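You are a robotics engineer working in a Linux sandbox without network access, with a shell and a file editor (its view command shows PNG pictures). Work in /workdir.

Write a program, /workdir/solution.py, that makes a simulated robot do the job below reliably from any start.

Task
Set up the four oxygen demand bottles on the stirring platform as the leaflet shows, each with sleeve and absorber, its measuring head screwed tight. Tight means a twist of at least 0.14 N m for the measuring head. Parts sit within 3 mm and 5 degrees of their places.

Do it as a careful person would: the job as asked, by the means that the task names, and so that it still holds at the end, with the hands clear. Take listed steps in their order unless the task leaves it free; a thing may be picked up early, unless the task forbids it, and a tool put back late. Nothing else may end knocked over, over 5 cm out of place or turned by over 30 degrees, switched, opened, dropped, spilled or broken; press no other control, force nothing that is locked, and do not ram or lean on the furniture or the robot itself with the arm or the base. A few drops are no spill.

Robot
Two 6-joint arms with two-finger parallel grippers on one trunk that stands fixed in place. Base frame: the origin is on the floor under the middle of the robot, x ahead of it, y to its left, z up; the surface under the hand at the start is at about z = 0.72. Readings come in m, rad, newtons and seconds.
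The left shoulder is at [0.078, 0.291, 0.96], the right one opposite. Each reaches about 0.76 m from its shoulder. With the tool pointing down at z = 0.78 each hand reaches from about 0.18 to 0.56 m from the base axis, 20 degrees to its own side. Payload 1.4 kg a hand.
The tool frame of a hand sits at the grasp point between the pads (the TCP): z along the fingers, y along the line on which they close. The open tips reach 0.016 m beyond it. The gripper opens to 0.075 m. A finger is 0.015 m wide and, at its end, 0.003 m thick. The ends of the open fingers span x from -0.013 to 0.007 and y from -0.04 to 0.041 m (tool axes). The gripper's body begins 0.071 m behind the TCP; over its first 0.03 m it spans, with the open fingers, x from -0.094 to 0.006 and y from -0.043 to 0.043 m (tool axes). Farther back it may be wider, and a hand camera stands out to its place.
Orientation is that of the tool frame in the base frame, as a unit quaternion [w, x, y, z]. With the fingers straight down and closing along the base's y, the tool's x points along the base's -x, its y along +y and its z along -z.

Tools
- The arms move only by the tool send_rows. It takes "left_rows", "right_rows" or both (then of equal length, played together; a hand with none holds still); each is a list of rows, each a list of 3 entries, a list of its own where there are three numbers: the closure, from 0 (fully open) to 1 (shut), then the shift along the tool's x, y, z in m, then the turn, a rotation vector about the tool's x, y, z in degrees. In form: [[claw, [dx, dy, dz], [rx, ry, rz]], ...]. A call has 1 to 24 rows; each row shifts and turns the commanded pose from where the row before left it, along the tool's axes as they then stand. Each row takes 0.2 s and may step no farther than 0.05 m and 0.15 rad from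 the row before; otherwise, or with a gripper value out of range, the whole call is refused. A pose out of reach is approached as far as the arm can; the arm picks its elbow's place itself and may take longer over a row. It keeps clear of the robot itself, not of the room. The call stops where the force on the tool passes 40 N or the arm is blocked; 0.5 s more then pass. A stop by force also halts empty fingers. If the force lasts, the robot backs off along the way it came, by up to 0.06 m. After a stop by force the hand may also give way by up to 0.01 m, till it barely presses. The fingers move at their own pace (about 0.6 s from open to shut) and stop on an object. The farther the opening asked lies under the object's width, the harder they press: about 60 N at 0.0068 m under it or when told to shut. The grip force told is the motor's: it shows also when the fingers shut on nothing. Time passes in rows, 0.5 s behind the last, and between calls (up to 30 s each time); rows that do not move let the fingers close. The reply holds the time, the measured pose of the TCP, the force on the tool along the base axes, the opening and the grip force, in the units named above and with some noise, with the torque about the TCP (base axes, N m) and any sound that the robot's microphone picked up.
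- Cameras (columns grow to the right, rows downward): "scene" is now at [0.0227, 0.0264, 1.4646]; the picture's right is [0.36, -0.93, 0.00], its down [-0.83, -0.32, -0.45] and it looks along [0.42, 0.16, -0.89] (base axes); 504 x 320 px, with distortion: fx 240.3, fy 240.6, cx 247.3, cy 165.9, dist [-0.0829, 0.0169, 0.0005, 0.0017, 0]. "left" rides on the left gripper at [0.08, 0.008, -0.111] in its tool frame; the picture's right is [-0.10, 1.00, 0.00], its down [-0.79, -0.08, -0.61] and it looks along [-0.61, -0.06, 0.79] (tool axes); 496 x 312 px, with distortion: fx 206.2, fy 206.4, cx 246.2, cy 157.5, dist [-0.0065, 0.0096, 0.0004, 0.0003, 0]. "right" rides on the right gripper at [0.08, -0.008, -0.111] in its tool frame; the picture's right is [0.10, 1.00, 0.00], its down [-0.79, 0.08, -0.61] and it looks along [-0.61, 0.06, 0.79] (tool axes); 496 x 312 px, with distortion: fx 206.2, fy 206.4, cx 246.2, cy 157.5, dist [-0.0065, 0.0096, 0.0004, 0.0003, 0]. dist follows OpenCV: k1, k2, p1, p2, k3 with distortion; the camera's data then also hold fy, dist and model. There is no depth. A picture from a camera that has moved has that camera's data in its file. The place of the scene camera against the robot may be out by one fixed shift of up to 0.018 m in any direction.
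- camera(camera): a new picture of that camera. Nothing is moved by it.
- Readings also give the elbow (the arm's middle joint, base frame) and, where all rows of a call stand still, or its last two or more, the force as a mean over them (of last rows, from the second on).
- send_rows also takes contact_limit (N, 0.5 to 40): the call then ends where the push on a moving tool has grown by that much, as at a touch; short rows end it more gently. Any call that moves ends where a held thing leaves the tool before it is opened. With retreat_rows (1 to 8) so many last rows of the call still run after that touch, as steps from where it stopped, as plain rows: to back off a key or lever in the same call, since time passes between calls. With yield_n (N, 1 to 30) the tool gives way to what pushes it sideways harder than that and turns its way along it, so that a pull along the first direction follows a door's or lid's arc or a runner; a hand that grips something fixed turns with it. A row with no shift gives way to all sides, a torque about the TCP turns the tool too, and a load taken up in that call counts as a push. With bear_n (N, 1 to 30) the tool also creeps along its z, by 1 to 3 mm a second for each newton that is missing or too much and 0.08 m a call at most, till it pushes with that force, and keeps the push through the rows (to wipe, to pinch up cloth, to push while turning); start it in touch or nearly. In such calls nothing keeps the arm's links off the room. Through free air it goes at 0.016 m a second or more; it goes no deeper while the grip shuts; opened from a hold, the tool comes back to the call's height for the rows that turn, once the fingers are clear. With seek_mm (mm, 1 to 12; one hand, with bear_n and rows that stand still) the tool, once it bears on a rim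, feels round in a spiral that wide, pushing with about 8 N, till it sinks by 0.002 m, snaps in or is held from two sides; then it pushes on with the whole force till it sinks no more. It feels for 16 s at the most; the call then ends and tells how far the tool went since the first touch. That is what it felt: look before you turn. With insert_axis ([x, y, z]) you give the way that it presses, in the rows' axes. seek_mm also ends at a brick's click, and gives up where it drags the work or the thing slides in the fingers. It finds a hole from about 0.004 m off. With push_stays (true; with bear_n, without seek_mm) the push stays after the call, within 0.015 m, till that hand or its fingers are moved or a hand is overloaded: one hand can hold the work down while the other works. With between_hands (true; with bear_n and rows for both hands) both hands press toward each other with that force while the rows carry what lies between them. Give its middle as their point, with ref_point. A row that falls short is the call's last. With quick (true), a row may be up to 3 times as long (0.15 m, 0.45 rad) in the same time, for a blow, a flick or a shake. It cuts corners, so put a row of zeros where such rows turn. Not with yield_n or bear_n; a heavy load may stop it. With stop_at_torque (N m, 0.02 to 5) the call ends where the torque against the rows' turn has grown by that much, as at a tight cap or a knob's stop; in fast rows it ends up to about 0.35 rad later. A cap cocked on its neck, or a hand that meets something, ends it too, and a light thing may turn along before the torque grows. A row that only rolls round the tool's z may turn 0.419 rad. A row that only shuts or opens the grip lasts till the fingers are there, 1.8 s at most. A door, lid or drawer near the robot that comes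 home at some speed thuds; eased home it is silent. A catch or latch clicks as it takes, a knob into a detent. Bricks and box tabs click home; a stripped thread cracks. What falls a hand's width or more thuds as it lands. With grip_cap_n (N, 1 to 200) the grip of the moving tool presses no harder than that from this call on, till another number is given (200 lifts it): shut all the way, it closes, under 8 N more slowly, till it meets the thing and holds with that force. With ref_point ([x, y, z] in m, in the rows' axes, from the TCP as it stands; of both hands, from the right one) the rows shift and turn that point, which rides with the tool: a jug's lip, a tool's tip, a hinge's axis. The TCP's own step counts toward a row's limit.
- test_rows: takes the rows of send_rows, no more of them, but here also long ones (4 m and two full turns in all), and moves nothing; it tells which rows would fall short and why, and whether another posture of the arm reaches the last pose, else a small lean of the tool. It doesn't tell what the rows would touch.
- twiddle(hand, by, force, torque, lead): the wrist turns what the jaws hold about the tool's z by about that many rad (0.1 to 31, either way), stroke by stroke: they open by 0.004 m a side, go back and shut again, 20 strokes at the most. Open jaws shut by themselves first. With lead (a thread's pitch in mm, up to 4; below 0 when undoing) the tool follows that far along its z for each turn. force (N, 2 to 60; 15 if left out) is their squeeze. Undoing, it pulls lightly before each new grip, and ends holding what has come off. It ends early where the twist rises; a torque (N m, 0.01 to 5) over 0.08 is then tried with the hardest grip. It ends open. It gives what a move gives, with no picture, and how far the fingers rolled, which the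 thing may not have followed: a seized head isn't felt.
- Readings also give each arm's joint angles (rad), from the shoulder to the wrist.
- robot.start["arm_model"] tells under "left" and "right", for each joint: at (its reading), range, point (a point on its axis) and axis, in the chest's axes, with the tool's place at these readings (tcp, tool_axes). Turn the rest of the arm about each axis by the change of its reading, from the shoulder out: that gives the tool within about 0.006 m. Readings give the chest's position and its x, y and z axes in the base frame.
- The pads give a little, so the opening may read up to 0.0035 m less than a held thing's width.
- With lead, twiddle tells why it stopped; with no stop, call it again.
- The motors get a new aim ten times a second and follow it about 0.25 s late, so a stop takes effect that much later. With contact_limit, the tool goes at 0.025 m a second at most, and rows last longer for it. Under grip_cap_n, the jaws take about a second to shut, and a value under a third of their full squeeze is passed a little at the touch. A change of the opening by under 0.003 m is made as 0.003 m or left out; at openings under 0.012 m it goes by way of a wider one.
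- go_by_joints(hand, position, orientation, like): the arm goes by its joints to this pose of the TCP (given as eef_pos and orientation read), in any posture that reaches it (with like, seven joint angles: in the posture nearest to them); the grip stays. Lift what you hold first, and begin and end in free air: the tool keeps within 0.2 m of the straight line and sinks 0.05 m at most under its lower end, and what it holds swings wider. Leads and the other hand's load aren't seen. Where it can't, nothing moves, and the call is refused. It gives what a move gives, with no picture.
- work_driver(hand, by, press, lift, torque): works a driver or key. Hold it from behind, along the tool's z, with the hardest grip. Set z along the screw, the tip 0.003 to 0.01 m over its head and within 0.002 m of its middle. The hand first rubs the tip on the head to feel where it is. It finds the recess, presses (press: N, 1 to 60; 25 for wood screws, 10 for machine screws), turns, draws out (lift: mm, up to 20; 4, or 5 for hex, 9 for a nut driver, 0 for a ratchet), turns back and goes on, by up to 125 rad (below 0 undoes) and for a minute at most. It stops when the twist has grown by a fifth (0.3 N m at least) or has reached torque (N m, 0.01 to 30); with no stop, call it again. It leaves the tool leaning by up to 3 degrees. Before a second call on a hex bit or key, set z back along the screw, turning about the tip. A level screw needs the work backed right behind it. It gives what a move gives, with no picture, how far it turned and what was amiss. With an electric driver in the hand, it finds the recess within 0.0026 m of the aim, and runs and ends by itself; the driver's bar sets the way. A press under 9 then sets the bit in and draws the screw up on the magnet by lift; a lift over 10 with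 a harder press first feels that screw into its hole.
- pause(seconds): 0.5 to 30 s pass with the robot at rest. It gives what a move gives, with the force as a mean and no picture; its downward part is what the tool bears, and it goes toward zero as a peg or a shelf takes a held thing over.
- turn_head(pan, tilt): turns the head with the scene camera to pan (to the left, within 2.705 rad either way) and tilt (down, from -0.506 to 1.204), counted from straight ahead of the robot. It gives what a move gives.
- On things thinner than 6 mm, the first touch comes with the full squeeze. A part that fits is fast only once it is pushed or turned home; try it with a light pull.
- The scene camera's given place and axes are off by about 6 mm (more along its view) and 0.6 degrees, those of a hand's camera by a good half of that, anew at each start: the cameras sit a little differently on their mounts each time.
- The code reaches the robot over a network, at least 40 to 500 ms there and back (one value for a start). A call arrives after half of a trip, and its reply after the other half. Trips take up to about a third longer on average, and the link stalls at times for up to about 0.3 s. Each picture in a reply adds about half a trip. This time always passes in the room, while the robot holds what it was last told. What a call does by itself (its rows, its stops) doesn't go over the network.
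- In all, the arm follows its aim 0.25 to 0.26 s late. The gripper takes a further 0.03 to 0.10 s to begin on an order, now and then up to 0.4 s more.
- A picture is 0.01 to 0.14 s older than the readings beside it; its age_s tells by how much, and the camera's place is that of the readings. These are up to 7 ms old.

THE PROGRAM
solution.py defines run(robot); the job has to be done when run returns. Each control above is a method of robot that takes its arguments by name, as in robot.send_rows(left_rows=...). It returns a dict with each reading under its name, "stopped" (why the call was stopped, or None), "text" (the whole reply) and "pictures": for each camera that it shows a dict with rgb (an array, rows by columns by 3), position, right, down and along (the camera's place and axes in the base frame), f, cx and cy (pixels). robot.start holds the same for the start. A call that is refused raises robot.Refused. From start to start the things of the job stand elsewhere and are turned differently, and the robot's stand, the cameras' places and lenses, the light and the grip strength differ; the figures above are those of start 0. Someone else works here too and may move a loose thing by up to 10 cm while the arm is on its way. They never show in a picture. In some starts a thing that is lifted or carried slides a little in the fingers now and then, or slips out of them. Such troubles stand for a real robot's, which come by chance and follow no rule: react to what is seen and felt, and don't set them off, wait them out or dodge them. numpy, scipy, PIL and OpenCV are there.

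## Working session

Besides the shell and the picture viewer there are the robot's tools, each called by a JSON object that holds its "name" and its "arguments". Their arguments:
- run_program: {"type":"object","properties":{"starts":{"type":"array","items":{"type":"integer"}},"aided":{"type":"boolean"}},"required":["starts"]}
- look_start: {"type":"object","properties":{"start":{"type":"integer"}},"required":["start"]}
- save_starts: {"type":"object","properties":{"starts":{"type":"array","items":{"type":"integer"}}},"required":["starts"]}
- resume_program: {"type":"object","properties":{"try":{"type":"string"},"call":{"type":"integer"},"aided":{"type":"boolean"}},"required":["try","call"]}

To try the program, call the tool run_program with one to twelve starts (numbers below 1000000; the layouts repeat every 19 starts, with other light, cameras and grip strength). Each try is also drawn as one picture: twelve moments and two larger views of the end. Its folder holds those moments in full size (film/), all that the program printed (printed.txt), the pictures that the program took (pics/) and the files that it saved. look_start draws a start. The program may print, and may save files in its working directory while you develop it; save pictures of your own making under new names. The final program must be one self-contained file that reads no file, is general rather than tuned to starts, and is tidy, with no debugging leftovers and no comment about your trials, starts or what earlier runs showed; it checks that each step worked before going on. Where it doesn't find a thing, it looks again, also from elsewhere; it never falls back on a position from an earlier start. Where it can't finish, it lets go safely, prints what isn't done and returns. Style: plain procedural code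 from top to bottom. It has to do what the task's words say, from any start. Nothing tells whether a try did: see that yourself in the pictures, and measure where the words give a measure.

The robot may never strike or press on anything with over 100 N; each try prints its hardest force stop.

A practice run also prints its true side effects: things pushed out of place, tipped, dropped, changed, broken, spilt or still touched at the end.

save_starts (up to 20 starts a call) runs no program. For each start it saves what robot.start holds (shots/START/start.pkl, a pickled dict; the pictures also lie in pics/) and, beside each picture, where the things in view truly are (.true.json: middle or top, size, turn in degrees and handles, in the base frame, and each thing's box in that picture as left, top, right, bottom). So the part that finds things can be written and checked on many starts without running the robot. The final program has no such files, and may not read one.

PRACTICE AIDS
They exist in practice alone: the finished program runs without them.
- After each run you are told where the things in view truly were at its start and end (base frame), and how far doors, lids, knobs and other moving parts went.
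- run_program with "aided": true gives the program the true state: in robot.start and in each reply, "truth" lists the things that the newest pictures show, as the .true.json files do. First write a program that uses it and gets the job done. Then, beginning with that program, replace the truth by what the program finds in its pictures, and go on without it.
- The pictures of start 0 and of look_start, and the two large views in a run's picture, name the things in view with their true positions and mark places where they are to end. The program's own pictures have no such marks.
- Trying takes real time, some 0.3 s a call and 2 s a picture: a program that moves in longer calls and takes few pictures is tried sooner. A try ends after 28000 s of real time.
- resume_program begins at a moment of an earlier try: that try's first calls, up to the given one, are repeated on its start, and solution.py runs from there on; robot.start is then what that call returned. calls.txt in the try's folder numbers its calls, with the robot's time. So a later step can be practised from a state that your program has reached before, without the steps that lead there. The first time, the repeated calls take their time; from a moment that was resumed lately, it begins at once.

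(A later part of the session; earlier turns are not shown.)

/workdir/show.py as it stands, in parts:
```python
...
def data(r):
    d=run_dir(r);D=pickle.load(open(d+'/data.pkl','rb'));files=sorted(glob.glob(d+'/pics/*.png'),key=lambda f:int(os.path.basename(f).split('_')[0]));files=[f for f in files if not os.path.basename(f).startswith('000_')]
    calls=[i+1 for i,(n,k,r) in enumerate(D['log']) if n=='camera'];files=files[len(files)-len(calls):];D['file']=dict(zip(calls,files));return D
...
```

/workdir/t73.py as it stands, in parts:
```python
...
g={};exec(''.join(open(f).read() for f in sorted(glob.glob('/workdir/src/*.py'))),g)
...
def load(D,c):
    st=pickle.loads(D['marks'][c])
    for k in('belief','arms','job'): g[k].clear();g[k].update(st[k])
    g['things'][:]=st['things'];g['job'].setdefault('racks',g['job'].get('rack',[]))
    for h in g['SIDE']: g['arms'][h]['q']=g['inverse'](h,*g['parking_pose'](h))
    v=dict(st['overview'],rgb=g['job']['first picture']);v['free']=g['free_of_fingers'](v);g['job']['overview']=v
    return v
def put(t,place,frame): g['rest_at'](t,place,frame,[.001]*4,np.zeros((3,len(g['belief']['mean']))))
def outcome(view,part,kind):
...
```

```bash
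cd /workdir && sed -n 37,136p src/f_survey.py; sed -n 415,616p src/c_vision.py; sed -n 95,162p src/b_belief.py
```

```text
def sweep_bench(hand, poses):
    """Take pictures with a hand's camera from these polar poses, given as for the left hand."""
    park(OTHER[hand])
    views = []
    for pose in poses:
        travel(hand, *from_polar(hand, np.multiply(pose, [1, SIDE[hand], 1, SIDE[hand], 1])))
        views.append(keep(look(hand)))
    park(hand)
    return [view for view in views if view['trusted']]


def missing():
    return [kind for kind in KINDS if len(every(kind)) < 4]


def overview():
    """A scene picture with both hands out of it."""
    park(*SIDE)
    job['overview'] = look('scene')
    return job['overview']


def close_up(hand, spot, steep=False):
    """A list of the picture, if any, that a hand can take of a spot from near by."""
    park(OTHER[hand])
    pose = steep and viewpoint(hand, spot, steepness=0.7) or viewpoint(hand, spot)
    return [look(hand)] if pose and travel(hand, *pose) else []


def doubtful():
    """What has been missed in several pictures; once mapped, the rings are taken to stay."""
    return [thing for thing in things if thing['missed'] >= 3 and not thing['on']
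            and (thing['kind'] != 'ring' or 'homes' not in job)]


def find_again(views, kind):
    """Seek the lost parts of a kind, which may have fallen; close-ups settle how they lie."""
    cues = [(kind, 0.8 * HEIGHT[kind]), ('collar' if kind == 'head' else kind, RADIUS[kind])]
    spots = likely_spots(views, kind, cues)
    spots, merit = spots[~unchanged(spots) & (box_gap(spots[:, None], 0.0, BODY) > 0)], None
    for _ in range(8):
        if merit is None:
            spots = spots[untaken(kind, spots)]
            if len(every(kind)) == 4 or not len(spots):
                return
            merit = likeness(views, kind, spots, [np.eye(3)] + fallen_frames(kind, 20)).max(0)
            spots, merit = spots[merit > 0.1], merit[merit > 0.1]
        if merit.max(initial=0) < 0.2:
            return
        spot = spots[merit.argmax()]
        near = distance(spots, spot) < 2.2 * RADIUS[kind]
        score, place, frame = best_fit(views, kind, spots[near])
        if score > 0.5:
            middle = place + frame[:, 2] * HEIGHT[kind] / 2
            for hand in SIDE:
                views += [keep(view) for view in close_up(hand, middle, True) if view['trusted']]
            score, place, frame = best_fit(views, kind, spots[near])
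        if score > (0.8 if kind == 'absorber' else 0.68):
            add_thing(kind, place, frame)
            merit = None
        else:
            merit[near] = 0


def search(views):
    """Find what is missing from the map, from more and more sides; False if something stays so."""
    for count, (hand, poses) in enumerate(SEARCH_POSES):
        views += sweep_bench(hand, poses)
        if not count:
            continue
        for thing in doubtful():
            forget(thing)
        for kind in missing():
            if 'homes' not in job:
                detect(views, kind, 0.25)
            if 'homes' in job or count == len(SEARCH_POSES) - 1:
                find_again(views, kind)
        if not missing():
            return True
    return False


def survey():
    """Map the bench: first from the head, then with each hand, which also gauges the arms."""
    view = overview()
    detect([view], 'ring', 0.3)
    if len(every('ring')) == 4:
        job['leaflet'] = find_leaflet(view)
    for kind in ('head', 'sleeve', 'bottle'):
        detect([view], kind, 0.35)
    found = search([digest(view)])
    if found:
        view = overview()
        job['leaflet'] = job['leaflet'] or find_leaflet(view)
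        job['racks'] = stand_of('absorber', 0.087, 0.023) + find_holder(view)
        job['first picture'] = view['rgb']
        job['homes'] = np.array([foot(thing) for thing in things])
    return found




# ---------------------------------------------------------------- finding things

def stencil(kind, axis):
    """A colour, spots (toward the eye, sideways, along) where a thing has it, and spots beside."""
    radius, height = RADIUS[kind], HEIGHT[kind]
    circle = heading(np.arange(12) * np.pi / 6)
    if kind == 'ring':
        return kind, circle * 0.033 + UP * height, np.vstack([circle * 0.014, circle[3::6] * 0.044])
    if kind == 'absorber' and upright(axis):
        return kind, circle[::3] * 0.002 + UP * 0.048, circle[2:11] * [0.018, 0.012, 0] + UP * 0.048
    if kind == 'head' and not upright(axis):
        front = heading(np.arange(-3, 4) * np.pi / 6)
        return 'collar', front * 0.0215 + UP * 0.007, np.vstack([
            front[::6] * 0.031 + UP * 0.007, front[1::2] * radius + UP * 0.036,
            front[2:5] * 0.005 - UP * 0.018])
    levels = np.linspace(0.55 if kind == 'head' else 0.15, 0.9, 4) * height
    widths = {'bottle': [0.017, 0.017, 0.017, 0.007], 'sleeve': [0.005, 0.005, 0.007, 0.008],
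              'head': [0.018] * 4, 'absorber': [0.002] * 4}[kind]
    inside = [[w * (k == 0), k * w, z] for z, w in zip(levels, widths) for k in (-1, 0, 1)]
    outside = [[0, k * (radius + 0.007), z] for z in levels for k in (-1, 1)]
    reach = radius + 0.01 if upright(axis) else 0.0
    outside += [[sign * reach, k * radius / 2, z - sign * (radius + 0.01 - reach)] for k in (-1, 1)
                for sign, z in ((1, 0), (-1, height))]
    return kind, np.array(inside), np.array(outside)


def unexplained(view, known):
    """A mask of the pixels that show neither the robot's own hand nor one of the known things."""
    mask = view['free'].copy()
    circle = heading(np.arange(12) * np.pi / 6)
    for thing in known:
        (place, axes), profile = body_frame(thing), PROFILE[thing['kind']]
        if (place - view['eye']) @ view['axes'][:, 2] > 0.05:
            rims = circle[:, None] * (profile[:, :1] + 0.002) + UP * profile[:, 1:]
            blank_out(mask, pixels(view, place + rims @ axes.T))
    return mask


def likeness(views, kind, spots, frames):
    """How much the views look as if a thing of this kind rested with each frame over each spot."""
    sums = np.zeros((len(frames), 2, 2, len(spots)))
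    for view in views:
        mask = unexplained(view, things)
        usable = ~hidden_by_robot(view, spots + UP * HEIGHT[kind] / 2)
        for frame, totals in zip(frames, sums):
            axis = frame[:, 2]
            feet = resting_feet(kind, spots, axis)[:, None]
            sideways = unit(np.cross(axis, view['eye'] - feet))
            colour, *patterns = stencil(kind, axis)
            for pattern, total in zip(patterns, totals):
                uv = pixels(view, feet + np.cross(sideways, axis) * pattern[:, :1]
                            + sideways * pattern[:, 1:2] + axis * pattern[:, 2:])
                weights = sample(mask, uv) * usable[:, None]
                total += [(weights * sample(view['maps'][colour], uv)).mean(1), weights.mean(1)]
    inside = sums[:, 0, 0] / (sums[:, 0, 1] + 0.15)
    outside = (sums[:, 1, 0] + 0.1) / (sums[:, 1, 1] + 0.15)
    return inside - outside


def add_thing(kind, place, frame):
    """Enter a new thing; its place is as far out as the scene camera's pose is."""
    at = belief['spare'].pop() if belief['spare'] else new_unknowns(np.zeros(5), np.zeros(5))
    eye, _, slopes = camera_frame(job['overview'])
    ray = place - eye
    things.append({'kind': kind, 'at': at, 'missed': 0})
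    rest_at(things[-1], place, frame, [0.005, 0.005, 0.0002, 0.001],
            (np.eye(3) - np.outer(ray, UP) / ray[2]) @ carried(slopes, ray)[:3])
    return things[-1]


def forget(thing):
    """Strike a thing off the map, and whatever sits on it."""
    for other in [other for other in things if other['on'] is thing]:
        forget(other)
    things[:] = [other for other in things if other is not thing]
    belief['spare'].append(thing['at'])


def confirmed(views, thing):
    """Whether at least half of the views that have a new thing in sight show its outline."""
    scores = []
    for view in views:
        shape = outline(view, thing)
        if shape and shape['share'] > 0.5:
            shifts = np.broadcast_to(np.eye(2), (len(shape['uv']), 2, 2))
            shift, _, _, support = fit_edges(view, shape, shifts, 2 * np.eye(2), np.zeros(2))
            scores.append(fit_score(view, shape, shape['uv'] + shift, support))
    return bool(scores) and sorted(scores)[len(scores) // 2] > 0.7


def likely_spots(views, kind, cues):
    """The spots within reach near which some view has one of these colours at its height."""
    step = 0.0025 if kind == 'absorber' else 0.005
    x, y = np.meshgrid(np.arange(0.08, 0.86, step), np.arange(-0.6, 0.85, step))
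    spots = np.stack([x.ravel(), y.ravel(), np.full(x.size, LEVEL[kind])], 1)
    spots = spots[np.minimum(*[distance(spots, shoulder(hand)) for hand in SIDE]) < 0.79]
    hint = 0
    for view, (colour, height) in itertools.product(views, cues):
        view['eye'], view['axes'], _ = camera_frame(view)
        near = cv2.dilate(view['maps'][colour] * view['free'], np.ones((21, 21)))
        hint += sample(near, pixels(view, spots + UP * height))
    return spots[hint > 0.6]


def untaken(kind, spots):
    """Which spots neither the leaflet nor a known thing takes up."""
    return ((box_gap(spots[:, None], 0.8 * RADIUS[kind], occupied()) > 0)
            & (box_gap(spots[:, None], 0.0, job['leaflet']) > -0.005))


def best_foot(views, kind, spots, frame, merit):
    """The merit and the foot with which a thing over one of the spots lies best on the edges."""
    feet = resting_feet(kind, spots, frame[:, 2])
    thing = add_thing(kind, feet[merit.argmax()], frame)
    shifts = feet[:, None] - foot(thing)
    borders = [border_merit(view, shape, pixels(view, shape['points'] + shifts))
               for view in views if (shape := outline(view, thing))]
    forget(thing)
    merit = merit + 2 * sum(borders) / max(len(borders), 1)
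    return merit.max(), feet[merit.argmax()]


def detect(views, kind, least):
    """Add the best candidates for the missing things of a kind, which stand upright."""
    spots = likely_spots(views, kind, [(kind, 0.8 * HEIGHT[kind])])
    for _ in range(20):
        spots = spots[untaken(kind, spots)]
        if len(every(kind)) == 4 or not len(spots):
            return
        merit = likeness(views, kind, spots, [np.eye(3)])[0]
        spots, merit = spots[merit > least / 2], merit[merit > least / 2]
        if kind == 'absorber':
            rivals = np.vstack([spots] + [foot(thing) for thing in loose(kind)])
            in_row = np.abs(distance(spots[:, None], rivals) - 0.042) < 0.003
            backing = (in_row * np.r_[merit, [0.8] * len(loose(kind))]).max(1, initial=0)
            merit = (2 * merit + backing) / 3
        if merit.max(initial=0) < least:
            return
        near = distance(spots, spots[merit.argmax()]) < 2.2 * RADIUS[kind]
        place = best_foot(views, kind, spots[near], np.eye(3), merit[near])[1]
        thing = add_thing(kind, place, np.eye(3))
        if not confirmed(views, thing):
            spots = spots[~near | (distance(spots, place) > 0.03)]
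            forget(thing)


def unchanged(spots):
    """Which spots held no part at the start, and still look from the head as they did then."""
    if 'homes' not in job:
        return np.zeros(len(spots), bool)
    view, points = job['overview'], spots + UP * 0.015
    change = cv2.GaussianBlur(np.log((view['rgb'] + 10) / (job['first picture'] + 10)), (0, 0), 1.2)
    change = np.maximum(np.abs(change).max(2), 1 - unexplained(view, things))
    calm = np.float32(cv2.dilate(change, np.ones((7, 7))) < 0.1)
    return ((sample(calm, pixels(view, points)) > 0.5) & ~hidden_by_robot(view, points)
            & (distance(spots[:, None], job['homes']).min(1) > 0.03))


def darker_at_foot(view, absorber):
    """Whether an absorber looks darker toward its foot, where its stripes are, than at its top."""
    place, axis = foot_and_axis(absorber)
    steps = np.arange(0.007, 0.017, 0.0005)
    facing = unit(np.cross(np.cross(axis, view['eye'] - place), axis)) * RADIUS['absorber']
    points = place + facing + np.multiply.outer([steps, HEIGHT['absorber'] - steps], axis)
    return np.less(*sample(view['rgb'], pixels(view, points)).mean((1, 2)))


def trial(views, kind, place, frame):
    """Fit a thing near this pose to all the views, but leave the filter; its score and its pose."""
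    thing = add_thing(kind, place, frame)
    before = belief['mean'].copy(), belief['cov'].copy()
    fits = [(view, fit) for view in views if (fit := measure(view, thing)) and fit['share'] > 0.5]
    place, axis = foot_and_axis(thing)
    if kind == 'absorber' and not upright(axis):
        if sum(darker_at_foot(view, thing) - 0.5 for view, fit in fits if fit['seen']) < 0:
            place, axis = place + axis * HEIGHT[kind], -axis
    belief['mean'], belief['cov'] = before
    forget(thing)
    for view in views:
        view['eye'], view['axes'], _ = camera_frame(view)
    if abs(axis[2]) < 0.9:
        frame = tool(np.arctan2(axis[1], axis[0]), np.arccos(-frame[2, 2]))
    return sum(fit['score'] for _, fit in fits) / (len(fits) + 0.25), place, frame


def best_fit(views, kind, spots):
    """The score, foot and frame of the best fit, upright or fallen, of a thing at these spots."""
    frames = [np.eye(3)] + fallen_frames(kind, 10)
    merits = likeness(views, kind, spots, frames)
    options = [(*best_foot(views, kind, spots, frame, merit), frame)
               for frame, merit in zip(frames, merits)
               if merit.max() > 0.6 * merits.max() or abs(frame[2, 2]) > 0.9]
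    trials = []
    for _, place, frame in sorted(options, key=lambda option: -option[0]):
        fresh = all(frame[:, 2] @ other[:, 2] < 0.8 for _, _, other in trials)
        if fresh and len(trials) < 3 or abs(frame[2, 2]) > 0.9:
            trials.append(trial(views, kind, place, frame))
    return max(trials, key=lambda option: option[0])


    return np.vstack([slopes[:3] + np.cross(slopes[3:].T, lever).T, slopes[3:]])


def thing_frame(thing):
    """A thing's foot, its axes and their slopes; a held thing's numbers count from the hand."""
    x = belief['mean'][thing['at']]
    if thing['hand']:
        point, axes, slopes = hand_frame(thing['hand'])
    else:
        point, axes, slopes = np.zeros(3), np.eye(3), np.zeros((6, len(belief['mean'])))
    axes = axes @ thing['frame']
    slopes = carried(slopes, axes @ x[:3])
    slopes[:3, thing['at'][:3]] = axes
    slopes[3:, thing['at'][3:]] = axes[:, :2]
    return point + axes @ x[:3], axes @ rotation([x[3], x[4], 0]), slopes


def looseness(thing):
    """The covariance by which a thing may shift and swing, on the bench or in the grip."""
    if thing['hand']:
        x, _, z = belief['mean'][thing['at'][:3]]
        swing = 0.04 * np.array([z, 0, -x, 0, 1])
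        return np.diag([0.0015, 0.0002, 0.002, 0.003, 0]) ** 2 + np.outer(swing, swing)
    shift = np.diag([0.003, 0.003, 0.0005]) @ thing['frame'] @ np.eye(3, 5)
    up = thing['frame'][2]
    swing = 0.06 * np.r_[np.cross(up, [0, 0, -HEIGHT[thing['kind']] / 2]), up[:2]]
    return shift.T @ shift + np.outer(swing, swing)


def unsettle(thing, share=1.0):
    belief['cov'][np.ix_(thing['at'], thing['at'])] += share ** 2 * looseness(thing)


def foot(thing):
    if thing['hand']:
        return thing_frame(thing)[0]
    return thing['frame'] @ belief['mean'][thing['at'][:3]]


def foot_and_axis(thing):
    place, axes, _ = thing_frame(thing)
    return place, axes[:, 2]


def middle_of(thing):
    place, axis = foot_and_axis(thing)
    return place + axis * HEIGHT[thing['kind']] / 2


def rest_at(thing, place, frame, sigma, slopes):
    """Take a thing to rest at a place, which follows the other unknowns by its slopes."""
    thing.update(frame=frame, hand=None, on=None)
    sigma = np.r_[np.abs(frame.T) @ sigma[:3], sigma[3] + 0.06 * np.abs(frame[2, :2])]
    restate(thing['at'], np.r_[place @ frame, 0, 0], sigma, np.eye(5, 3) @ frame.T @ slopes)


def every(kind):
    return [thing for thing in things if thing['kind'] == kind]


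def loose(kind):
    return [thing for thing in every(kind) if not thing['on'] and not thing['hand']]


def held(hand):
    return next((thing for thing in things if thing['hand'] == hand), None)
```

```bash
cd /workdir && for r in 058 059; do echo == $r; ls runs/${r}_start9518; wc -l runs/${r}_start9518/calls.txt; head -c 2500 runs/${r}_start9518/printed.txt; done; for t in t72 t73 t74 t75 t76 t77; do echo "== $t"; head -c 900 $t.py; done; cat replay.py | head -60
```

```text
== 058
calls.txt
film
film.png
pics
printed.txt
solution.py
240 runs/058_start9518/calls.txt
None ['time_s: 349.2', 'right_eef_pos: [0.2311, 0.2856, 0.8087]', 'right_orientation: [-0.298, 0.714, -0.517, -0.365]', 'right_ft_force: [2.0, 5.0, -1.8]', 'right_wrist_torque: [-0.11, 0.0, -0.03]', 'right_opening: 0.0184', 'right_grasp_force: 3.9', 'right_joint angles: [1.176, 0.972, 0.0, 1.351, -0.052, 1.038, -0.461]', 'right_elbow: [0.1522, -0.08, 1.1088]', "right joints allow a turn about the tool's z of: [2.443, -0.873]"]
right {'name': 'rubber sleeve', 'centre': [0.227, 0.279, 0.782], 'size': [0.03, 0.029, 0.046], 'yaw': 121.0, 'tilt': 1, 'foot_top_z': [0.758, 0.805]}
scene {'name': 'rubber sleeve', 'centre': [0.227, 0.279, 0.782], 'size': [0.03, 0.029, 0.046], 'yaw': 121.0, 'tilt': 1, 'foot_top_z': [0.759, 0.806]}
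== 059
calls.txt
film
film.png
pics
printed.txt
solution.py
241 runs/059_start9518/calls.txt
stopped in row 7 (right hand): the held thing left the tool; the commanded pose is now the measured one ['time_s: 352.1', 'right_eef_pos: [0.2296, 0.2839, 0.9413]', 'right_orientation: [-0.294, 0.714, -0.519, -0.366]', 'right_ft_force: [0.2, -0.2, 0.1]', 'right_wrist_torque: [-0.03, 0.01, 0.0]', 'right_opening: 0.0', 'right_grasp_force: 3.4', 'right_joint angles: [1.176, 0.785, 0.0, 1.136, 0.356, 1.038, -0.457]', 'right_elbow: [0.1392, -0.109, 1.1468]', "right joints allow a turn about the tool's z of: [2.443, -1.571]", 'heard: thud', 'stopped in row 7 (right hand): the held thing left the tool; the commanded pose is now the measured one']
right {'name': 'sleeve holder', 'centre': [0.243, 0.217, 0.731], 'size': [0.194, 0.044, 0.023], 'yaw': -41.0, 'tilt': 0, 'foot_top_z': [0.72, 0.743]}
scene {'name': 'rubber sleeve', 'centre': [0.2, 0.276, 0.753], 'size': [0.03, 0.029, 0.046], 'yaw': 124.0, 'tilt': 90, 'foot_top_z': [0.732, 0.774]}
scene {'name': 'sleeve holder', 'centre': [0.243, 0.217, 0.731], 'size': [0.194, 0.044, 0.023], 'yaw': -41.0, 'tilt': 0, 'foot_top_z': [0.72, 0.743]}
== t72
"""Least gap between the hand and the true sleeve along the rows that led to a failed approach."""
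from replay import *
import sys
np.set_printoptions(precision=3,suppress=True,linewidth=200)
r,lo,hi=sys.argv[1],int(sys.argv[2]),int(sys.argv[3]);S=np.array(eval(sys.argv[4]))
g=program(r)
class R2(Replay):
    def __getattr__(s,name):
        f=Replay.__getattr__(s,name)
        def call(**kw):
            rep=f(**kw)
            if lo<=s.n and name=='send_rows':
                h='left' if 'left_rows' in kw else 'right';rows=kw[h+'_rows'];P,A,_=g['forward'](h,g['arms'][h]['aim']);out=[]
                for c,d,w in rows:
                    P=P+A@d;A=A@g['rotation'](np.radians(w))
                    p,a,_=g['true_pose'](h,g['inverse'](h,P,A));c,rad=g['arm_balls'](h,p,a,g['arms'][h]['opening'])
                    out.append(round(1e3*g['box_gap'](c,rad,g['posts']('sleeve',np.r_[S,.72]))== t73
"""Planning only: what becomes of a sleeve that is moved and topples."""
import os;os.environ['OMP_NUM_THREADS']=os.environ['OPENBLAS_NUM_THREADS']='1'
import sys,glob,pickle,time,cv2,numpy as np
np.set_printoptions(precision=3,suppress=True,linewidth=200)
g={};exec(''.join(open(f).read() for f in sorted(glob.glob('/workdir/src/*.py'))),g)
from show import data
UP=g['UP']
def load(D,c):
    st=pickle.loads(D['marks'][c])
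    for k in('belief','arms','job'): g[k].clear();g[k].update(st[k])
    g['things'][:]=st['things'];g['job'].setdefault('racks',g['job'].get('rack',[]))
    for h in g['SIDE']: g['arms'][h]['q']=g['inverse'](h,*g['parking_pose'](h))
    v=dict(st['overview'],rgb=g['job']['first picture']);v['free']=g['free_of_fingers'](v);g['job']['overview']=v
    return v
def put(t,place,frame): g['rest_at'](t,place,frame,[.001]*4,np.zeros((3,len(g['belief']['mean']))))
def outcome(vi== t74
"""Planning only: the room that the chosen grips have with the fingers open and closed."""
from t73 import *
def gaps(kind,place,axis,hand,az,slant):
    p,a=g['grip_pose'](kind,place,axis,np.array(az),np.array(slant));boxes=g['obstacles']([place]);n=2*len(g['FINGER_BALLS']);out=[]
    for o in (g['gap_of'](g['GRIP'][kind]['claw']),g['GRIP'][kind]['least']):
        c,r=g['arm_balls'](hand,p,a,o);out.append(round(1e3*g['box_gap'](c[:n],r[:n],boxes)))
    return out
def report(r,tag,kind,part,sup,c):
    if not np.isfinite(c['cost']): print(r,tag,kind,'none',flush=True);return
    a=gaps(kind,*g['foot_and_axis'](part),c['hand'],c['take'],c['slant']);b=gaps(kind,c['end'],UP,c['hand'],c['give'],c['slant'])
    print(r,tag,kind,c['hand'],round(np.degrees(c['slant'])),round(np.degrees(c['take'])),round(c['cost'],2),'direct' if c['direct'] else 'detour','take',*a,'give',*b,flush=True)
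def one(== t75
"""Planning only: what becomes of a bottle or head that slips and topples."""
from t73 import *
def falls(r,kind,n,seed=0):
    D=data(r);rng=np.random.default_rng([seed,int(r[-4:])]);seen=set()
    for c in D['marks']:
        load(D,c)
        if any(t['hand'] for t in g['things']) or any(len(g['every'](k))<4 for k in g['KINDS']): continue
        now=next((k for k in('bottle','sleeve','absorber','head') if g['loose'](k)),None)
        if now!=kind or len(g['loose'](kind)) in seen or any(t['frame'][2,2]<.9 for t in g['things']): continue
        seen.add(len(g['loose'](kind)))
        p=g['next_carry'](kind)[0];i=[t is p for t in g['things']].index(True)
        for _ in range(n):
            view=load(D,c);part=g['things'][i];home=g['foot'](part)
            for _ in range(100):
                k=rng.integers(360);frame=g['fallen_frames'](kind,1)[k];way=frame[:,2]*[1,1,0]
            == t76
"""How far a lying bottle can be reached, by its heading and the family of grips."""
from t73 import *
from scipy.spatial.transform import Rotation as Rot
D=data('043_start5707');load(D,list(D['marks'])[0]);s=g['shoulder']('left')
def far(askew,low,lean,neck=False):
    for r in np.arange(.85,.4,-.01):
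        spot=s+g['heading'](np.array(.3))*r;frame=g['tool'](.3+np.radians(askew),np.pi/2);ax=frame[:,2];place=g['resting_feet']('bottle',spot,ax)
        az,t,l=np.meshgrid(.3+np.radians(askew)+np.array([0,np.pi]),np.radians(np.arange(-40,90,4)),np.radians(np.arange(-lean,lean+1,5)))
        az,t,l=az.ravel(),t.ravel(),l.ravel();A=Rot.from_rotvec(l[:,None]*ax).as_matrix()@g['tool'](az,t)
        sl=np.degrees(np.abs(g['wrapped'](t+g['pitch'](ax,az))));h=np.interp(sl,[100,135],[.077,low])
        P=place+h[:,None]*ax-A[...,2]*0.008*(l!=0)[:,None]
        if np.isfinite(g['strain']('left',P,== t77
"""Planning only: how near the chosen azimuth of a fallen sleeve is to flipping."""
from t75 import *
def one(r):
    out=[]
    for view,part,c,spot,frame,gap in cases(r,'sleeve',2):
        end=g['foot'](g['vacant']('sleeve')[0])+UP*g['FIT']['sleeve']['let go'];p,ax=g['foot_and_axis'](part)
        there=g['grip_costs']('sleeve',end,UP,g['obstacles']([end]));here=g['grip_costs']('sleeve',p,ax,g['obstacles']([p]))
        cc=g['best_carry'](p,here,end,there)
        if cc['cost']<here.min()+there.min()+g['DETOUR']: out.append(90-abs(np.degrees(cc['take']-g['aligned'](ax,cc['take']))))
    return out
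if __name__=='__main__':
    from multiprocessing import Pool
    m=np.sort(np.concatenate(Pool(2).map(one,runs(),1)));print(len(m),m.round())
import os;os.environ['OMP_NUM_THREADS']=os.environ['OPENBLAS_NUM_THREADS']='1'
from show import *
class Done(BaseException): pass
class Replay:
    class Refused(Exception): pass
    def __init__(s,r,until=10**9,hook=None): s.D=data(r);s.start=s.D['start'];s.n=0;s.until=min(until,len(s.D['log']));s.hook=hook
    def __getattr__(s,name):
        def call(**kw):
            if s.n>=s.until: raise Done()
            n,k,r=s.D['log'][s.n];s.n+=1
            if n!=name: print('diverged',s.n,n,name);raise Done()
            if n=='camera': r=dict(r,pictures={c:dict(p,rgb=cv2.imread(s.D['file'][s.n])[...,::-1].copy()) for c,p in r['pictures'].items()})
            return r
        return call
def program(r=None):
    g={};f=run_dir(r)+'/solution.py' if r else '/workdir/solution.py';os.makedirs('/tmp/rp',exist_ok=True);os.chdir('/tmp/rp');exec(compile(open(f).read(),f,'exec'),g);return g
def replay(g,rob):
    try: g['dev_main'](g['Tap'](rob))
    except (Done,RuntimeError): pass
    os.chdir('/workdir')
```

```bash
cd /workdir && cat t73.py; ls runs | grep -E "start(18|208|7618|8568|3818|3837|3856|3875|3894|5718|5737|5756|2013|1006)$"; for d in runs/*; do s=${d##*start}; [ $((s % 19)) -eq 18 ] && echo $d $(ls $d | grep data.pkl); done
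```

```text
"""Planning only: what becomes of a sleeve that is moved and topples."""
import os;os.environ['OMP_NUM_THREADS']=os.environ['OPENBLAS_NUM_THREADS']='1'
import sys,glob,pickle,time,cv2,numpy as np
np.set_printoptions(precision=3,suppress=True,linewidth=200)
g={};exec(''.join(open(f).read() for f in sorted(glob.glob('/workdir/src/*.py'))),g)
from show import data
UP=g['UP']
def load(D,c):
    st=pickle.loads(D['marks'][c])
    for k in('belief','arms','job'): g[k].clear();g[k].update(st[k])
    g['things'][:]=st['things'];g['job'].setdefault('racks',g['job'].get('rack',[]))
    for h in g['SIDE']: g['arms'][h]['q']=g['inverse'](h,*g['parking_pose'](h))
    v=dict(st['overview'],rgb=g['job']['first picture']);v['free']=g['free_of_fingers'](v);g['job']['overview']=v
    return v
def put(t,place,frame): g['rest_at'](t,place,frame,[.001]*4,np.zeros((3,len(g['belief']['mean']))))
def outcome(view,part,kind):
    steps=''
    for _ in range(4):
        sup=g['vacant'](kind)[0];end=g['foot'](sup)+UP*g['FIT'][kind]['let go']
        there=g['grip_costs'](kind,end,UP,g['obstacles']([end]));here=g['grip_costs'](kind,*g['foot_and_axis'](part),g['obstacles']([g['foot'](part)]))
        c=g['best_carry'](g['foot'](part),here,end,there)
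        if c['cost']<here.min()+there.min()+g['DETOUR']: return steps+'D',c['cost']
        c=g['plan_detour'](part,view,end,g['obstacles'])
        if not np.isfinite(c['cost']): return steps+('S' if g['plan_shift'](part,view) else 'X'),0
        put(part,c['end'],c['frame']);steps+='d'
    return steps+'X',0
def cases(r,kind,n,seed=0):
    D=data(r);rng=np.random.default_rng([seed,int(r[-4:])]);marks=[]
    for c in D['marks'] or []:
        load(D,c)
        if g['loose'](kind) and len(g['every'](kind))==4 and not g['vacant']({'sleeve':'bottle','head':'absorber'}[kind]) and all(t['frame'][2,2]>.9 for t in g['things']): marks.append(c)
    for c in marks[:4]:
        load(D,c);i=[t is g['next_carry'](kind)[0] for t in g['things']].index(True) if 0 else None
        p=g['next_carry'](kind)[0];i=[t is p for t in g['things']].index(True)
        for _ in range(n):
            view=load(D,c);part=g['things'][i];home=g['foot'](part)
            for _ in range(100):
                spot=home+g['heading'](np.array(rng.uniform(0,7)))*rng.uniform(.05,.1)
                frame=g['fallen_frames'](kind,1)[rng.integers(360)] if kind=='sleeve' else np.eye(3)
                place=g['resting_feet'](kind,spot,frame[:,2]);pts=place+np.outer([0,.5,1],frame[:,2])*g['HEIGHT'][kind]
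                boxes=g['job']['leaflet']+g['job']['racks']+g['occupied']([home])
                if spot[0]>.19 and g['box_gap'](pts*[1,1,0]+UP*.72,g['RADIUS'][kind],boxes)>0.002: break
            put(part,place,frame);yield view,part,c,spot,frame,g['box_gap'](pts*[1,1,0]+UP*.72,g['RADIUS'][kind],boxes)
def one(r):
    for view,part,c,spot,frame,gap in cases(r,KIND,N):
        t=time.time();o,cost=outcome(view,part,KIND)
        print(r,int(r[-4:])%19,c,o,round(cost,1),spot[:2],round(np.degrees(np.arctan2(frame[1,2],frame[0,2]))),'gap',round(gap*1e3),round(time.time()-t,1),flush=True)
if __name__=='__main__':
    KIND,N=sys.argv[1],int(sys.argv[2]);R={}
    for d in sorted(glob.glob('runs/039*')+glob.glob('runs/04[367]*')):
        if os.path.exists(d+'/data.pkl') and 'Done' in open(d+'/printed.txt').read(): R[int(d[-4:])%19]=os.path.basename(d)
    print(R,flush=True)
    from multiprocessing import Pool
    Pool(2).map(one,list(R.values()),1)
019_start208
021_start1006
030_start2013
034_start2013
043_start5718
046_start5737
049_start7618
050_start8568
runs/019_start208 data.pkl
runs/021_start1006 data.pkl
runs/030_start2013 data.pkl
runs/034_start2013 data.pkl
runs/043_start5718 data.pkl
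runs/046_start5737 data.pkl
runs/049_start7618
runs/050_start8568 data.pkl
runs/057_start9518
runs/058_start9518
runs/059_start9518
```

```bash
cd /workdir && cat > t78.py <<'E'
"""Planning only: a sleeve that lies on the holder, with its pose known."""
from t73 import *
D=data('046_start5737')
for c in D['marks']:
    load(D,c)
    if g['loose']('sleeve') and not g['vacant']('bottle'): break
view=load(D,c);print(c,np.round(g['job']['racks'],3),[g['foot'](t) for t in g['loose']('sleeve')])
part=min(g['loose']('sleeve'),key=lambda t:g['distance'](g['foot'](t),np.array([.227,.279,0])))
racks=g['job']['racks']
for sink in (0,.003,.006):
  g['job']['racks']=[list(b[:6])+[b[6]-sink] for b in racks]
  for yaw in (124,304,34,214):
    frame=g['tool'](np.radians(yaw),np.pi/2);ax=frame[:,2];place=np.array([.2,.276,.753])-ax*.023
    put(part,place,frame)
    here=g['grip_costs']('sleeve',place,ax,g['obstacles']([place]))
    i=np.unravel_index(here.argmin(),here.shape)
    print(sink,yaw,here.min(),i[0],np.degrees(g['SLANTS'][i[1]]),np.degrees(g['TURNS'][i[2]]),np.isfinite(here).sum(),outcome(view,part,'sleeve'),flush=True)
E
python3 t78.py; python3 - <<'E'
import cv2,glob,numpy as np,os
d='/workdir/runs/057_start9518'
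F=sorted(glob.glob(d+'/pics/*.png'),key=lambda f:int(os.path.basename(f).split('_')[0]))
print([os.path.basename(f) for f in F if int(os.path.basename(f).split('_')[0])>225])
E
```

```text
200 [[ 0.399 -0.001  2.786  0.087  0.023  0.     0.748]] [array([0.2355, 0.3447, 0.7202]), array([0.4449, 0.0789, 0.72  ]), array([0.2251, 0.2823, 0.7202]), array([0.1912, 0.169 , 0.72  ])]
0 124 inf 0 -176.0 -104.0 0 ('S', 0)
0 304 1.4910433431255279 0 59.99999999999999 0.0 129 ('D', np.float64(1.7039305808742051))
0 34 inf 0 -176.0 -104.0 0 ('X', 0)
0 214 2.554888439264497 0 -116.00000000000001 0.0 54 ('dD', np.float64(1.8995206920077192))
0.003 124 inf 0 -176.0 -104.0 0 ('S', 0)
0.003 304 1.4910433431255279 0 59.99999999999999 0.0 129 ('D', np.float64(1.7039305808742051))
0.003 34 inf 0 -176.0 -104.0 0 ('X', 0)
0.003 214 2.554888439264497 0 -116.00000000000001 0.0 54 ('dD', np.float64(1.8995206920077192))
0.006 124 inf 0 -176.0 -104.0 0 ('S', 0)
0.006 304 1.4910433431255279 0 59.99999999999999 0.0 129 ('D', np.float64(1.7039305808742051))
0.006 34 inf 0 -176.0 -104.0 0 ('X', 0)
0.006 214 2.554888439264497 0 -116.00000000000001 0.0 54 ('dD', np.float64(1.8995206920077192))
['231_left.png', '243_left.png', '244_right.png', '246_left.png', '247_right.png', '252_left.png', '253_right.png', '259_left.png', '260_right.png', '266_right.png', '269_right.png', '283_scene.png', '285_left.png', '287_left.png', '289_left.png', '291_left.png', '296_right.png', '298_right.png', '300_right.png', '302_right.png', '308_right.png', '315_right.png', '320_left.png', '322_left.png', '324_left.png', '326_left.png', '333_right.png', '335_right.png', '337_right.png', '340_right.png', '346_right.png', '354_left.png', '358_left.png', '375_left.png', '376_right.png', '379_left.png', '380_right.png', '386_left.png',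 '387_right.png', '395_scene.png', '397_left.png', '399_left.png', '401_left.png', '403_left.png', '407_right.png', '409_right.png', '411_right.png', '414_right.png', '419_right.png', '426_right.png', '431_left.png', '433_left.png', '435_left.png', '437_left.png', '444_right.png', '446_right.png', '448_right.png', '450_right.png', '457_right.png', '463_right.png', '471_left.png', '479_left.png', '490_left.png', '491_right.png', '494_left.png', '495_right.png', '504_left.png', '505_right.png', '510_left.png', '511_right.png', '517_left.png', '518_right.png', '525_left.png', '530_left.png', '542_left.png', '543_right.png', '546_left.png', '547_right.png', '553_left.png', '554_right.png', '563_right.png', '567_scene.png', '568_scene.png', '569_scene.png', '570_scene.png', '571_scene.png', '572_scene.png', '573_scene.png', '574_scene.png', '575_scene.png', '576_scene.png', '577_scene.png', '578_scene.png', '579_scene.png', '580_scene.png', '581_scene.png', '582_scene.png', '583_scene.png', '584_scene.png', '585_scene.png', '586_scene.png', '587_scene.png', '588_scene.png', '589_scene.png', '590_scene.png', '591_scene.png']
```

```bash
cd /workdir && python3 - <<'E'
import cv2,glob,numpy as np,os
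d='/workdir/runs/057_start9518/pics/'
def im(n,k=1.0,box=None):
    x=cv2.imread(d+n+'.png');x=(255*(x/255.)**.7).astype(np.uint8)
    if box: x=x[box[1]:box[3],box[0]:box[2]]
    x=cv2.resize(x,(496,312),interpolation=cv2.INTER_CUBIC);cv2.putText(x,n,(3,14),0,.5,(0,0,255),1);return x
N=['266_right','269_right','283_scene','354_left','358_left','387_right','395_scene','471_left','591_scene']
I=[im(n,box=(130,130,330,256) if 'scene' in n else None) for n in N]
cv2.imwrite('v/x.png',np.vstack([np.hstack(I[i:i+3]) for i in (0,3,6)]))
E
```

```text
(no output)
```

View /workdir/v/x.png

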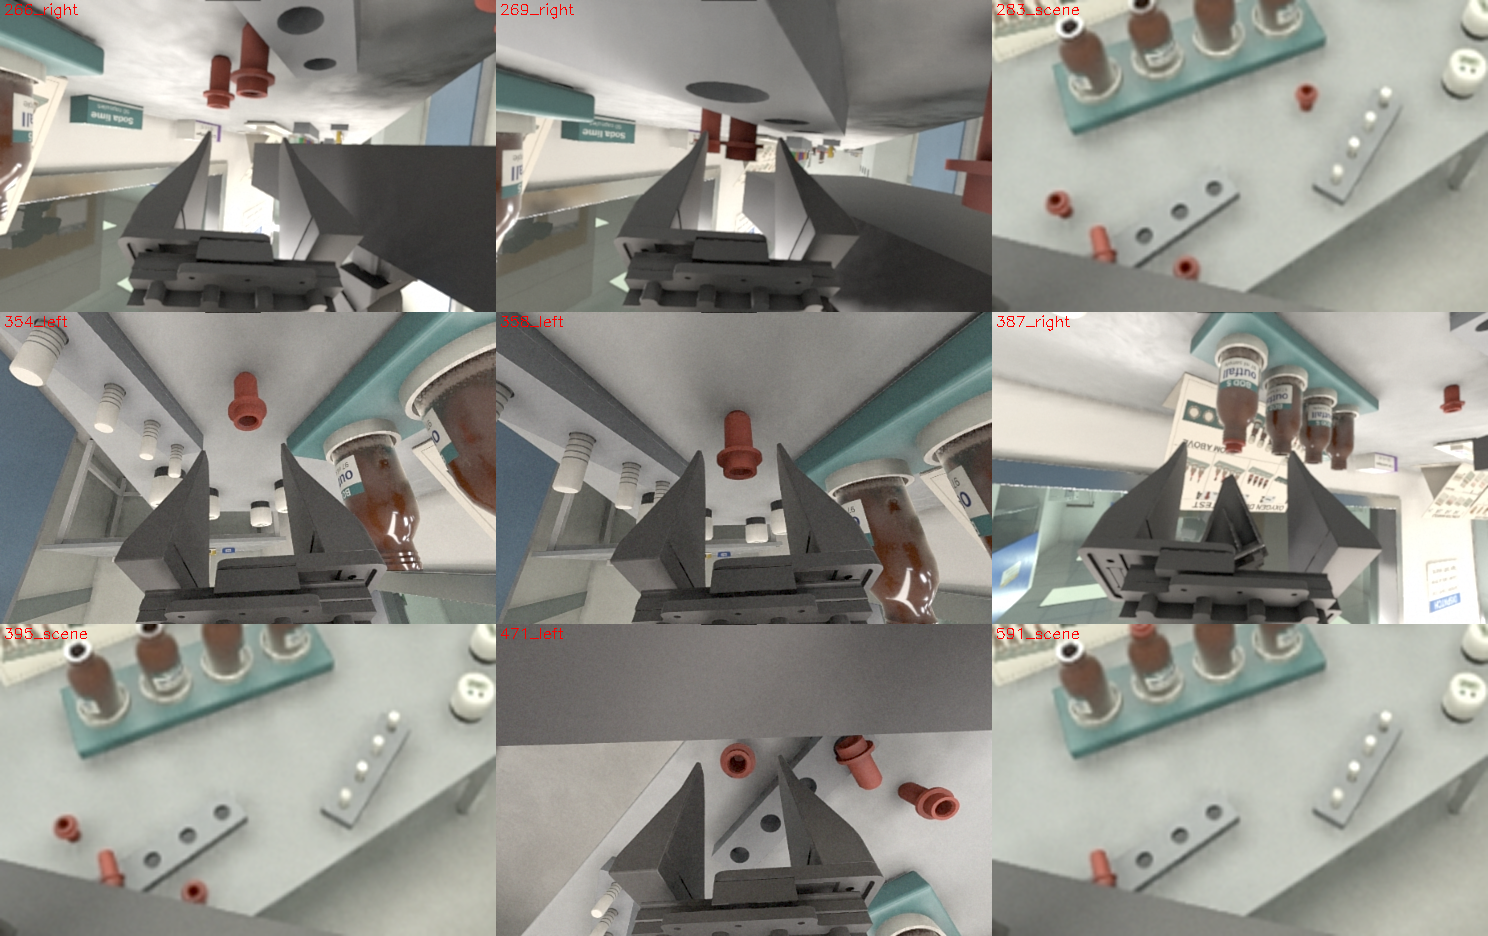

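```bash
cd /workdir && cat > t78.py <<'E'
"""Planning only: a sleeve that lies on the holder, with its pose known."""
from t73 import *
D=data('046_start5737')
for c in D['marks']:
    load(D,c)
    if g['loose']('sleeve') and not g['vacant']('bottle'): break
view=load(D,c)
part=min(g['loose']('sleeve'),key=lambda t:g['distance'](g['foot'](t),np.array([.227,.279,0])))
for t in g['loose']('sleeve'):
    if t is not part: put(t,np.array([.7,-.3,.72]),np.eye(3))
racks=g['job']['racks']+[[.243,.217,np.radians(-41),.1,.02,.001,.744]]
for sink in (0,.003,.006):
  g['job']['racks']=[list(b[:6])+[b[6]-sink] for b in racks]
  for yaw,z,lean in ((214,.753,90),(204,.753,90),(224,.753,90),(214,.733,80.5)):
    frame=g['tool'](np.radians(yaw),np.radians(180-lean));ax=frame[:,2];place=np.array([.2,.276,z])-ax*.023
    put(part,place,frame)
    here=g['grip_costs']('sleeve',place,ax,g['obstacles']([place]))
    i=np.unravel_index(here.argmin(),here.shape)
    print(sink,yaw,z,here.min(),i[0],np.degrees(g['SLANTS'][i[1]]),np.degrees(g['TURNS'][i[2]]),np.isfinite(here).sum(),outcome(view,part,'sleeve'),flush=True)
E
python3 t78.py; sed -n 246,414p src/c_vision.py
```

```text
0 214 0.753 inf 0 -176.0 -104.0 0 ('X', 0)
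0 204 0.753 inf 0 -176.0 -104.0 0 ('X', 0)
0 224 0.753 inf 0 -176.0 -104.0 0 ('X', 0)
0 214 0.733 inf 0 -176.0 -104.0 0 ('X', 0)
0.003 214 0.753 2.5252981124095095 0 -119.99999999999999 0.0 72 ('dD', np.float64(1.9817132551185896))
0.003 204 0.753 2.366475507098676 0 -116.00000000000001 0.0 54 ('dD', np.float64(1.9817132551185896))
0.003 224 0.753 inf 0 -176.0 -104.0 0 ('X', 0)
0.003 214 0.733 inf 0 -176.0 -104.0 0 ('X', 0)
0.006 214 0.753 2.5252981124095095 0 -119.99999999999999 0.0 72 ('dD', np.float64(1.8995206920077192))
0.006 204 0.753 1.7707849240517677 0 -112.0 0.0 54 ('dD', np.float64(1.9817132551185896))
0.006 224 0.753 inf 0 -176.0 -104.0 0 ('X', 0)
0.006 214 0.733 inf 0 -176.0 -104.0 0 ('X', 0)
def outline(view, thing, spacing=2.5):
    """The part of a thing's outline that should show in the view: points, pixels, their normals."""
    place, axes = body_frame(thing)
    kind, eye = 'collar' if axes[2, 2] < -0.9 else thing['kind'], view['eye']
    middle = (place + axes[:, 2] * HEIGHT[kind] / 2 - eye) @ view['axes']
    if middle[2] < 0.04 or np.abs(middle[:2]).max() > 1.5 * middle[2]:
        return None
    scale = view['f'] / middle[2]
    *vectors, stripe = contour(kind, np.linalg.solve(axes, eye - place), spacing / scale)
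    points, tangents, normals = [vector @ axes.T for vector in vectors]
    points = points + place
    uv = pixels(view, points)
    across = unit(pixels(view, points + 1e-4 * tangents) - uv)[:, ::-1] * [1, -1]
    across[((pixels(view, points + 1e-4 * normals) - uv) * across).sum(1) < 0] *= -1
    seen = (sample(view['free'], uv) > 0.99) & ~hidden_by_robot(view, points)
    if kind == 'absorber' and not thing['hand'] and upright(axes[:, 2]):
        seen &= points[:, 2] > TABLE + 0.028
    for other, (origin, frame) in view['bodies']:
        aside = np.cross(unit(place - eye), origin - eye)
        if other is not thing and np.linalg.norm(aside) < 0.16:
            local = (np.vstack([points, eye]) - origin) @ np.linalg.inv(frame).T
            seen &= ~behind(PROFILE[other['kind']] * [1.02, 1], local[:-1], local[-1])
    if seen.sum() < 8:
        return None
    return {'kind': kind, 'points': points[seen], 'uv': uv[seen], 'normals': across[seen],
            'stripe': stripe[seen], 'share': seen.mean(), 'scale': scale}


def align(view):
    """While a camera's pose is still vague, first bring all outlines onto their colours at once."""
    eye, axes, slopes = camera_frame(view)
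    spread = slopes @ belief['cov'] @ slopes.T + np.diag([0.002 ** 2] * 3 + [0] * 3)
    if np.trace(spread[3:, 3:]) < 0.02 ** 2:
        return
    shapes = list(filter(None, (outline(view, thing, 6) for thing in things)))
    best = np.zeros((40, 6))
    for blur, scatter, count in ((3, 1.1, 80), (2.5, 0.25, 25), (2, 0.12, 20), (1.5, 0.06, 20)):
        tried = np.repeat(best, count, 0)
        tried += scatter * job['random'].multivariate_normal(np.zeros(6), spread, len(tried))
        turned = Rotation.from_rotvec(tried[:, 3:]).as_matrix() @ axes
        merit = -0.05 * (tried @ np.linalg.inv(spread) * tried).sum(1)
        for shape in shapes:
            colour = cv2.GaussianBlur(view['maps'][shape['kind']], (0, 0), blur)
            uv = project(view, (shape['points'] - eye - tried[:, None, :3]) @ turned)
            step = shape['normals'] * blur * (0.8 if shape['kind'] in ('ring', 'absorber') else 1.5)
            contrast = sample(colour, uv - step) - sample(colour, uv + step)
            merit += (contrast * sample(view['free'], uv + step)).sum(1) / np.sqrt(len(step))
        best = tried[np.argsort(-merit)[:40]]
    belief['mean'] += belief['cov'] @ slopes.T @ np.linalg.solve(spread, best[0])


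def colour_contrast(view, shape, uv):
    """How much more an outline at these pixels has its kind's colour inside than outside."""
    step = shape['normals'] * max(1.3, 8 * SOFTNESS[shape['kind']] * shape['scale'])
    colour = view['maps'][shape['kind']]
    return (sample(colour, uv - step) - sample(colour, uv + step)).mean(-1)


def border_merit(view, shape, uv):
    """How well an outline, put at each of several sets of pixels, lies on edges and its colour."""
    inner, middle, outer = [sample(view['rgb'], uv + k * shape['normals']) for k in (-1.3, 0, 1.3)]
    dip = np.maximum(np.minimum(inner, outer) - middle, 0).sum(-1) * 2
    edge = np.where(shape['stripe'], dip, np.linalg.norm(inner - outer, axis=-1))
    merit = (edge / (edge + 30) * sample(view['free'], uv + 1.3 * shape['normals'])).mean(-1)
    white = shape['kind'] in ('head', 'absorber')
    return merit + 0.6 * ramp(shape['scale'] * white, 800, 500) * colour_contrast(view, shape, uv)


def best_start(view, shape, flow, spread):
    """The change of pose, within the spread, at which an outline fits best."""
    root = np.linalg.cholesky(spread)
    _, sizes, modes = np.linalg.svd((flow @ root).reshape(-1, 6) / np.sqrt(len(flow)), False)
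    counts = np.minimum(3 * sizes[:3] + [1, 1, 0], [22, 22, 6]).astype(int)
    tried = np.array(list(itertools.product(*[range(-n, n + 1) for n in counts]))) / sizes[:3]
    tried = tried[(tried ** 2).sum(1) < 16]
    starts, some = tried @ modes[:3] @ root.T, slice(None, None, len(flow) // 70 + 1)
    thinned = dict(shape, normals=shape['normals'][some], stripe=shape['stripe'][some])
    moved = shape['uv'][some] + np.einsum('nik,sk->sni', flow[some], starts)
    merit = border_merit(view, thinned, moved)
    return starts[np.argmax(merit - 0.012 * (tried ** 2).sum(1))]


def fit_score(view, shape, uv, support):
    return support + np.clip(colour_contrast(view, shape, uv), 0, 0.2)


def measure(view, thing):
    """Fit a thing's outline in the view and update the filter; return how well the outline fits."""
    view['eye'], view['axes'], camera_slopes = camera_frame(view)
    shape = outline(view, thing)
    if not shape:
        return None
    points, uv = shape['points'], shape['uv']
    place, _, slopes = thing_frame(thing)
    slopes = slopes - carried(camera_slopes, place - view['eye'])
    spread, own = slopes @ belief['cov'] @ slopes.T, slopes[:, thing['at']]
    wide = spread + own @ looseness(thing) @ own.T + 1e-10 * np.eye(6)
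    moves = [np.broadcast_to(axis, points.shape) for axis in np.eye(3)]
    moves += [np.cross(axis, points - place) for axis in np.eye(3)]
    flow = np.stack([pixels(view, points + 1e-5 * move) - uv for move in moves], -1) / 1e-5

    # Besides the pose, the whole outline may be a little shifted, swollen or skewed.
    blur = 0.3 + shape['scale'] * SOFTNESS[thing['kind']]
    flaws = np.dstack([np.broadcast_to(np.eye(2), (len(uv), 2, 2)),
                       shape['normals'] * ~shape['stripe'][:, None],
                       np.kron((uv - uv.mean(0))[:, None], np.eye(2))])
    flaw_cov = np.diag([0.15 + blur / 3] * 2 + [blur] + [0.004] * 4) ** 2
    start = np.r_[best_start(view, shape, flow, wide), np.zeros(7)]
    x, information, pull, support = fit_edges(view, shape, np.dstack([flow, flaws]),
                                              block_diag(wide, flaw_cov), start, max(blur, 0.5))
    mix = information[:6, 6:] @ np.linalg.inv(information[6:, 6:] + np.linalg.inv(flaw_cov))
    information, pull = information[:6, :6] - mix @ information[6:, :6], pull[:6] - mix @ pull[6:]

    gain = np.linalg.inv(np.eye(6) + information @ spread)
    surprise = pull @ x[:6] - pull @ spread @ gain @ pull
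    fit = dict(shape, uv=uv + flow @ x[:6], surprise=surprise)
    fit['score'] = fit_score(view, shape, fit['uv'], support)
    plain = fit['score'] > 0.7 and shape['share'] > 0.5
    fit['seen'] = plain or fit['score'] > 0.62 and surprise < 16
    if fit['seen'] and surprise >= 16:
        unsettle(thing)
        gain = np.linalg.inv(np.eye(6) + information @ wide)
    if fit['seen']:
        link = belief['cov'] @ slopes.T
        belief['mean'] += link @ gain @ pull
        belief['cov'] -= link @ gain @ information @ link.T
        belief['cov'] = (belief['cov'] + belief['cov'].T) / 2
    return fit


def digest(view):
    """Update the filter with all that a fresh view shows: first what stands, then what is held."""
    before = belief['mean'].copy(), belief['cov'].copy()
    view['balls'] = [whole_arm(hand) for hand in SIDE if hand != view['camera']]
    view['bodies'] = [(thing, body_frame(thing)) for thing in things]
    align(view)
    for thing in sorted(things, key=lambda t: (bool(t['hand']), KINDS.index(t['kind']))):
        view['fits'][id(thing)] = measure(view, thing)
    seen = [fit['seen'] for fit in view['fits'].values() if fit]
    view['trusted'] = sum(seen) >= 0.4 * len(seen)
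    if not view['trusted']:
        belief['mean'], belief['cov'] = before
    for thing in things if view['trusted'] else []:
        fit = view['fits'][id(thing)]
        if fit and fit['seen']:
            thing['missed'] = 0
        elif fit and fit['share'] > 0.6 and len(fit['uv']) > 20:
            thing['missed'] += 1
    view['eye'], view['axes'], _ = camera_frame(view)
    return view


def photograph(camera):
    return new_view(camera, job['robot'].camera(camera=camera)['pictures'][camera])


def look(camera):
    return digest(photograph(camera))


def shows(view, thing):
    fit = view['fits'].get(id(thing))
    return bool(view['trusted'] and fit and fit['seen'])


def shown(marks, cameras):
    """Look with each of the cameras; whether any of these things shows in any picture."""
    views = [look(camera) for camera in cameras]
    return any(shows(view, thing) for view in views for thing in marks)
```

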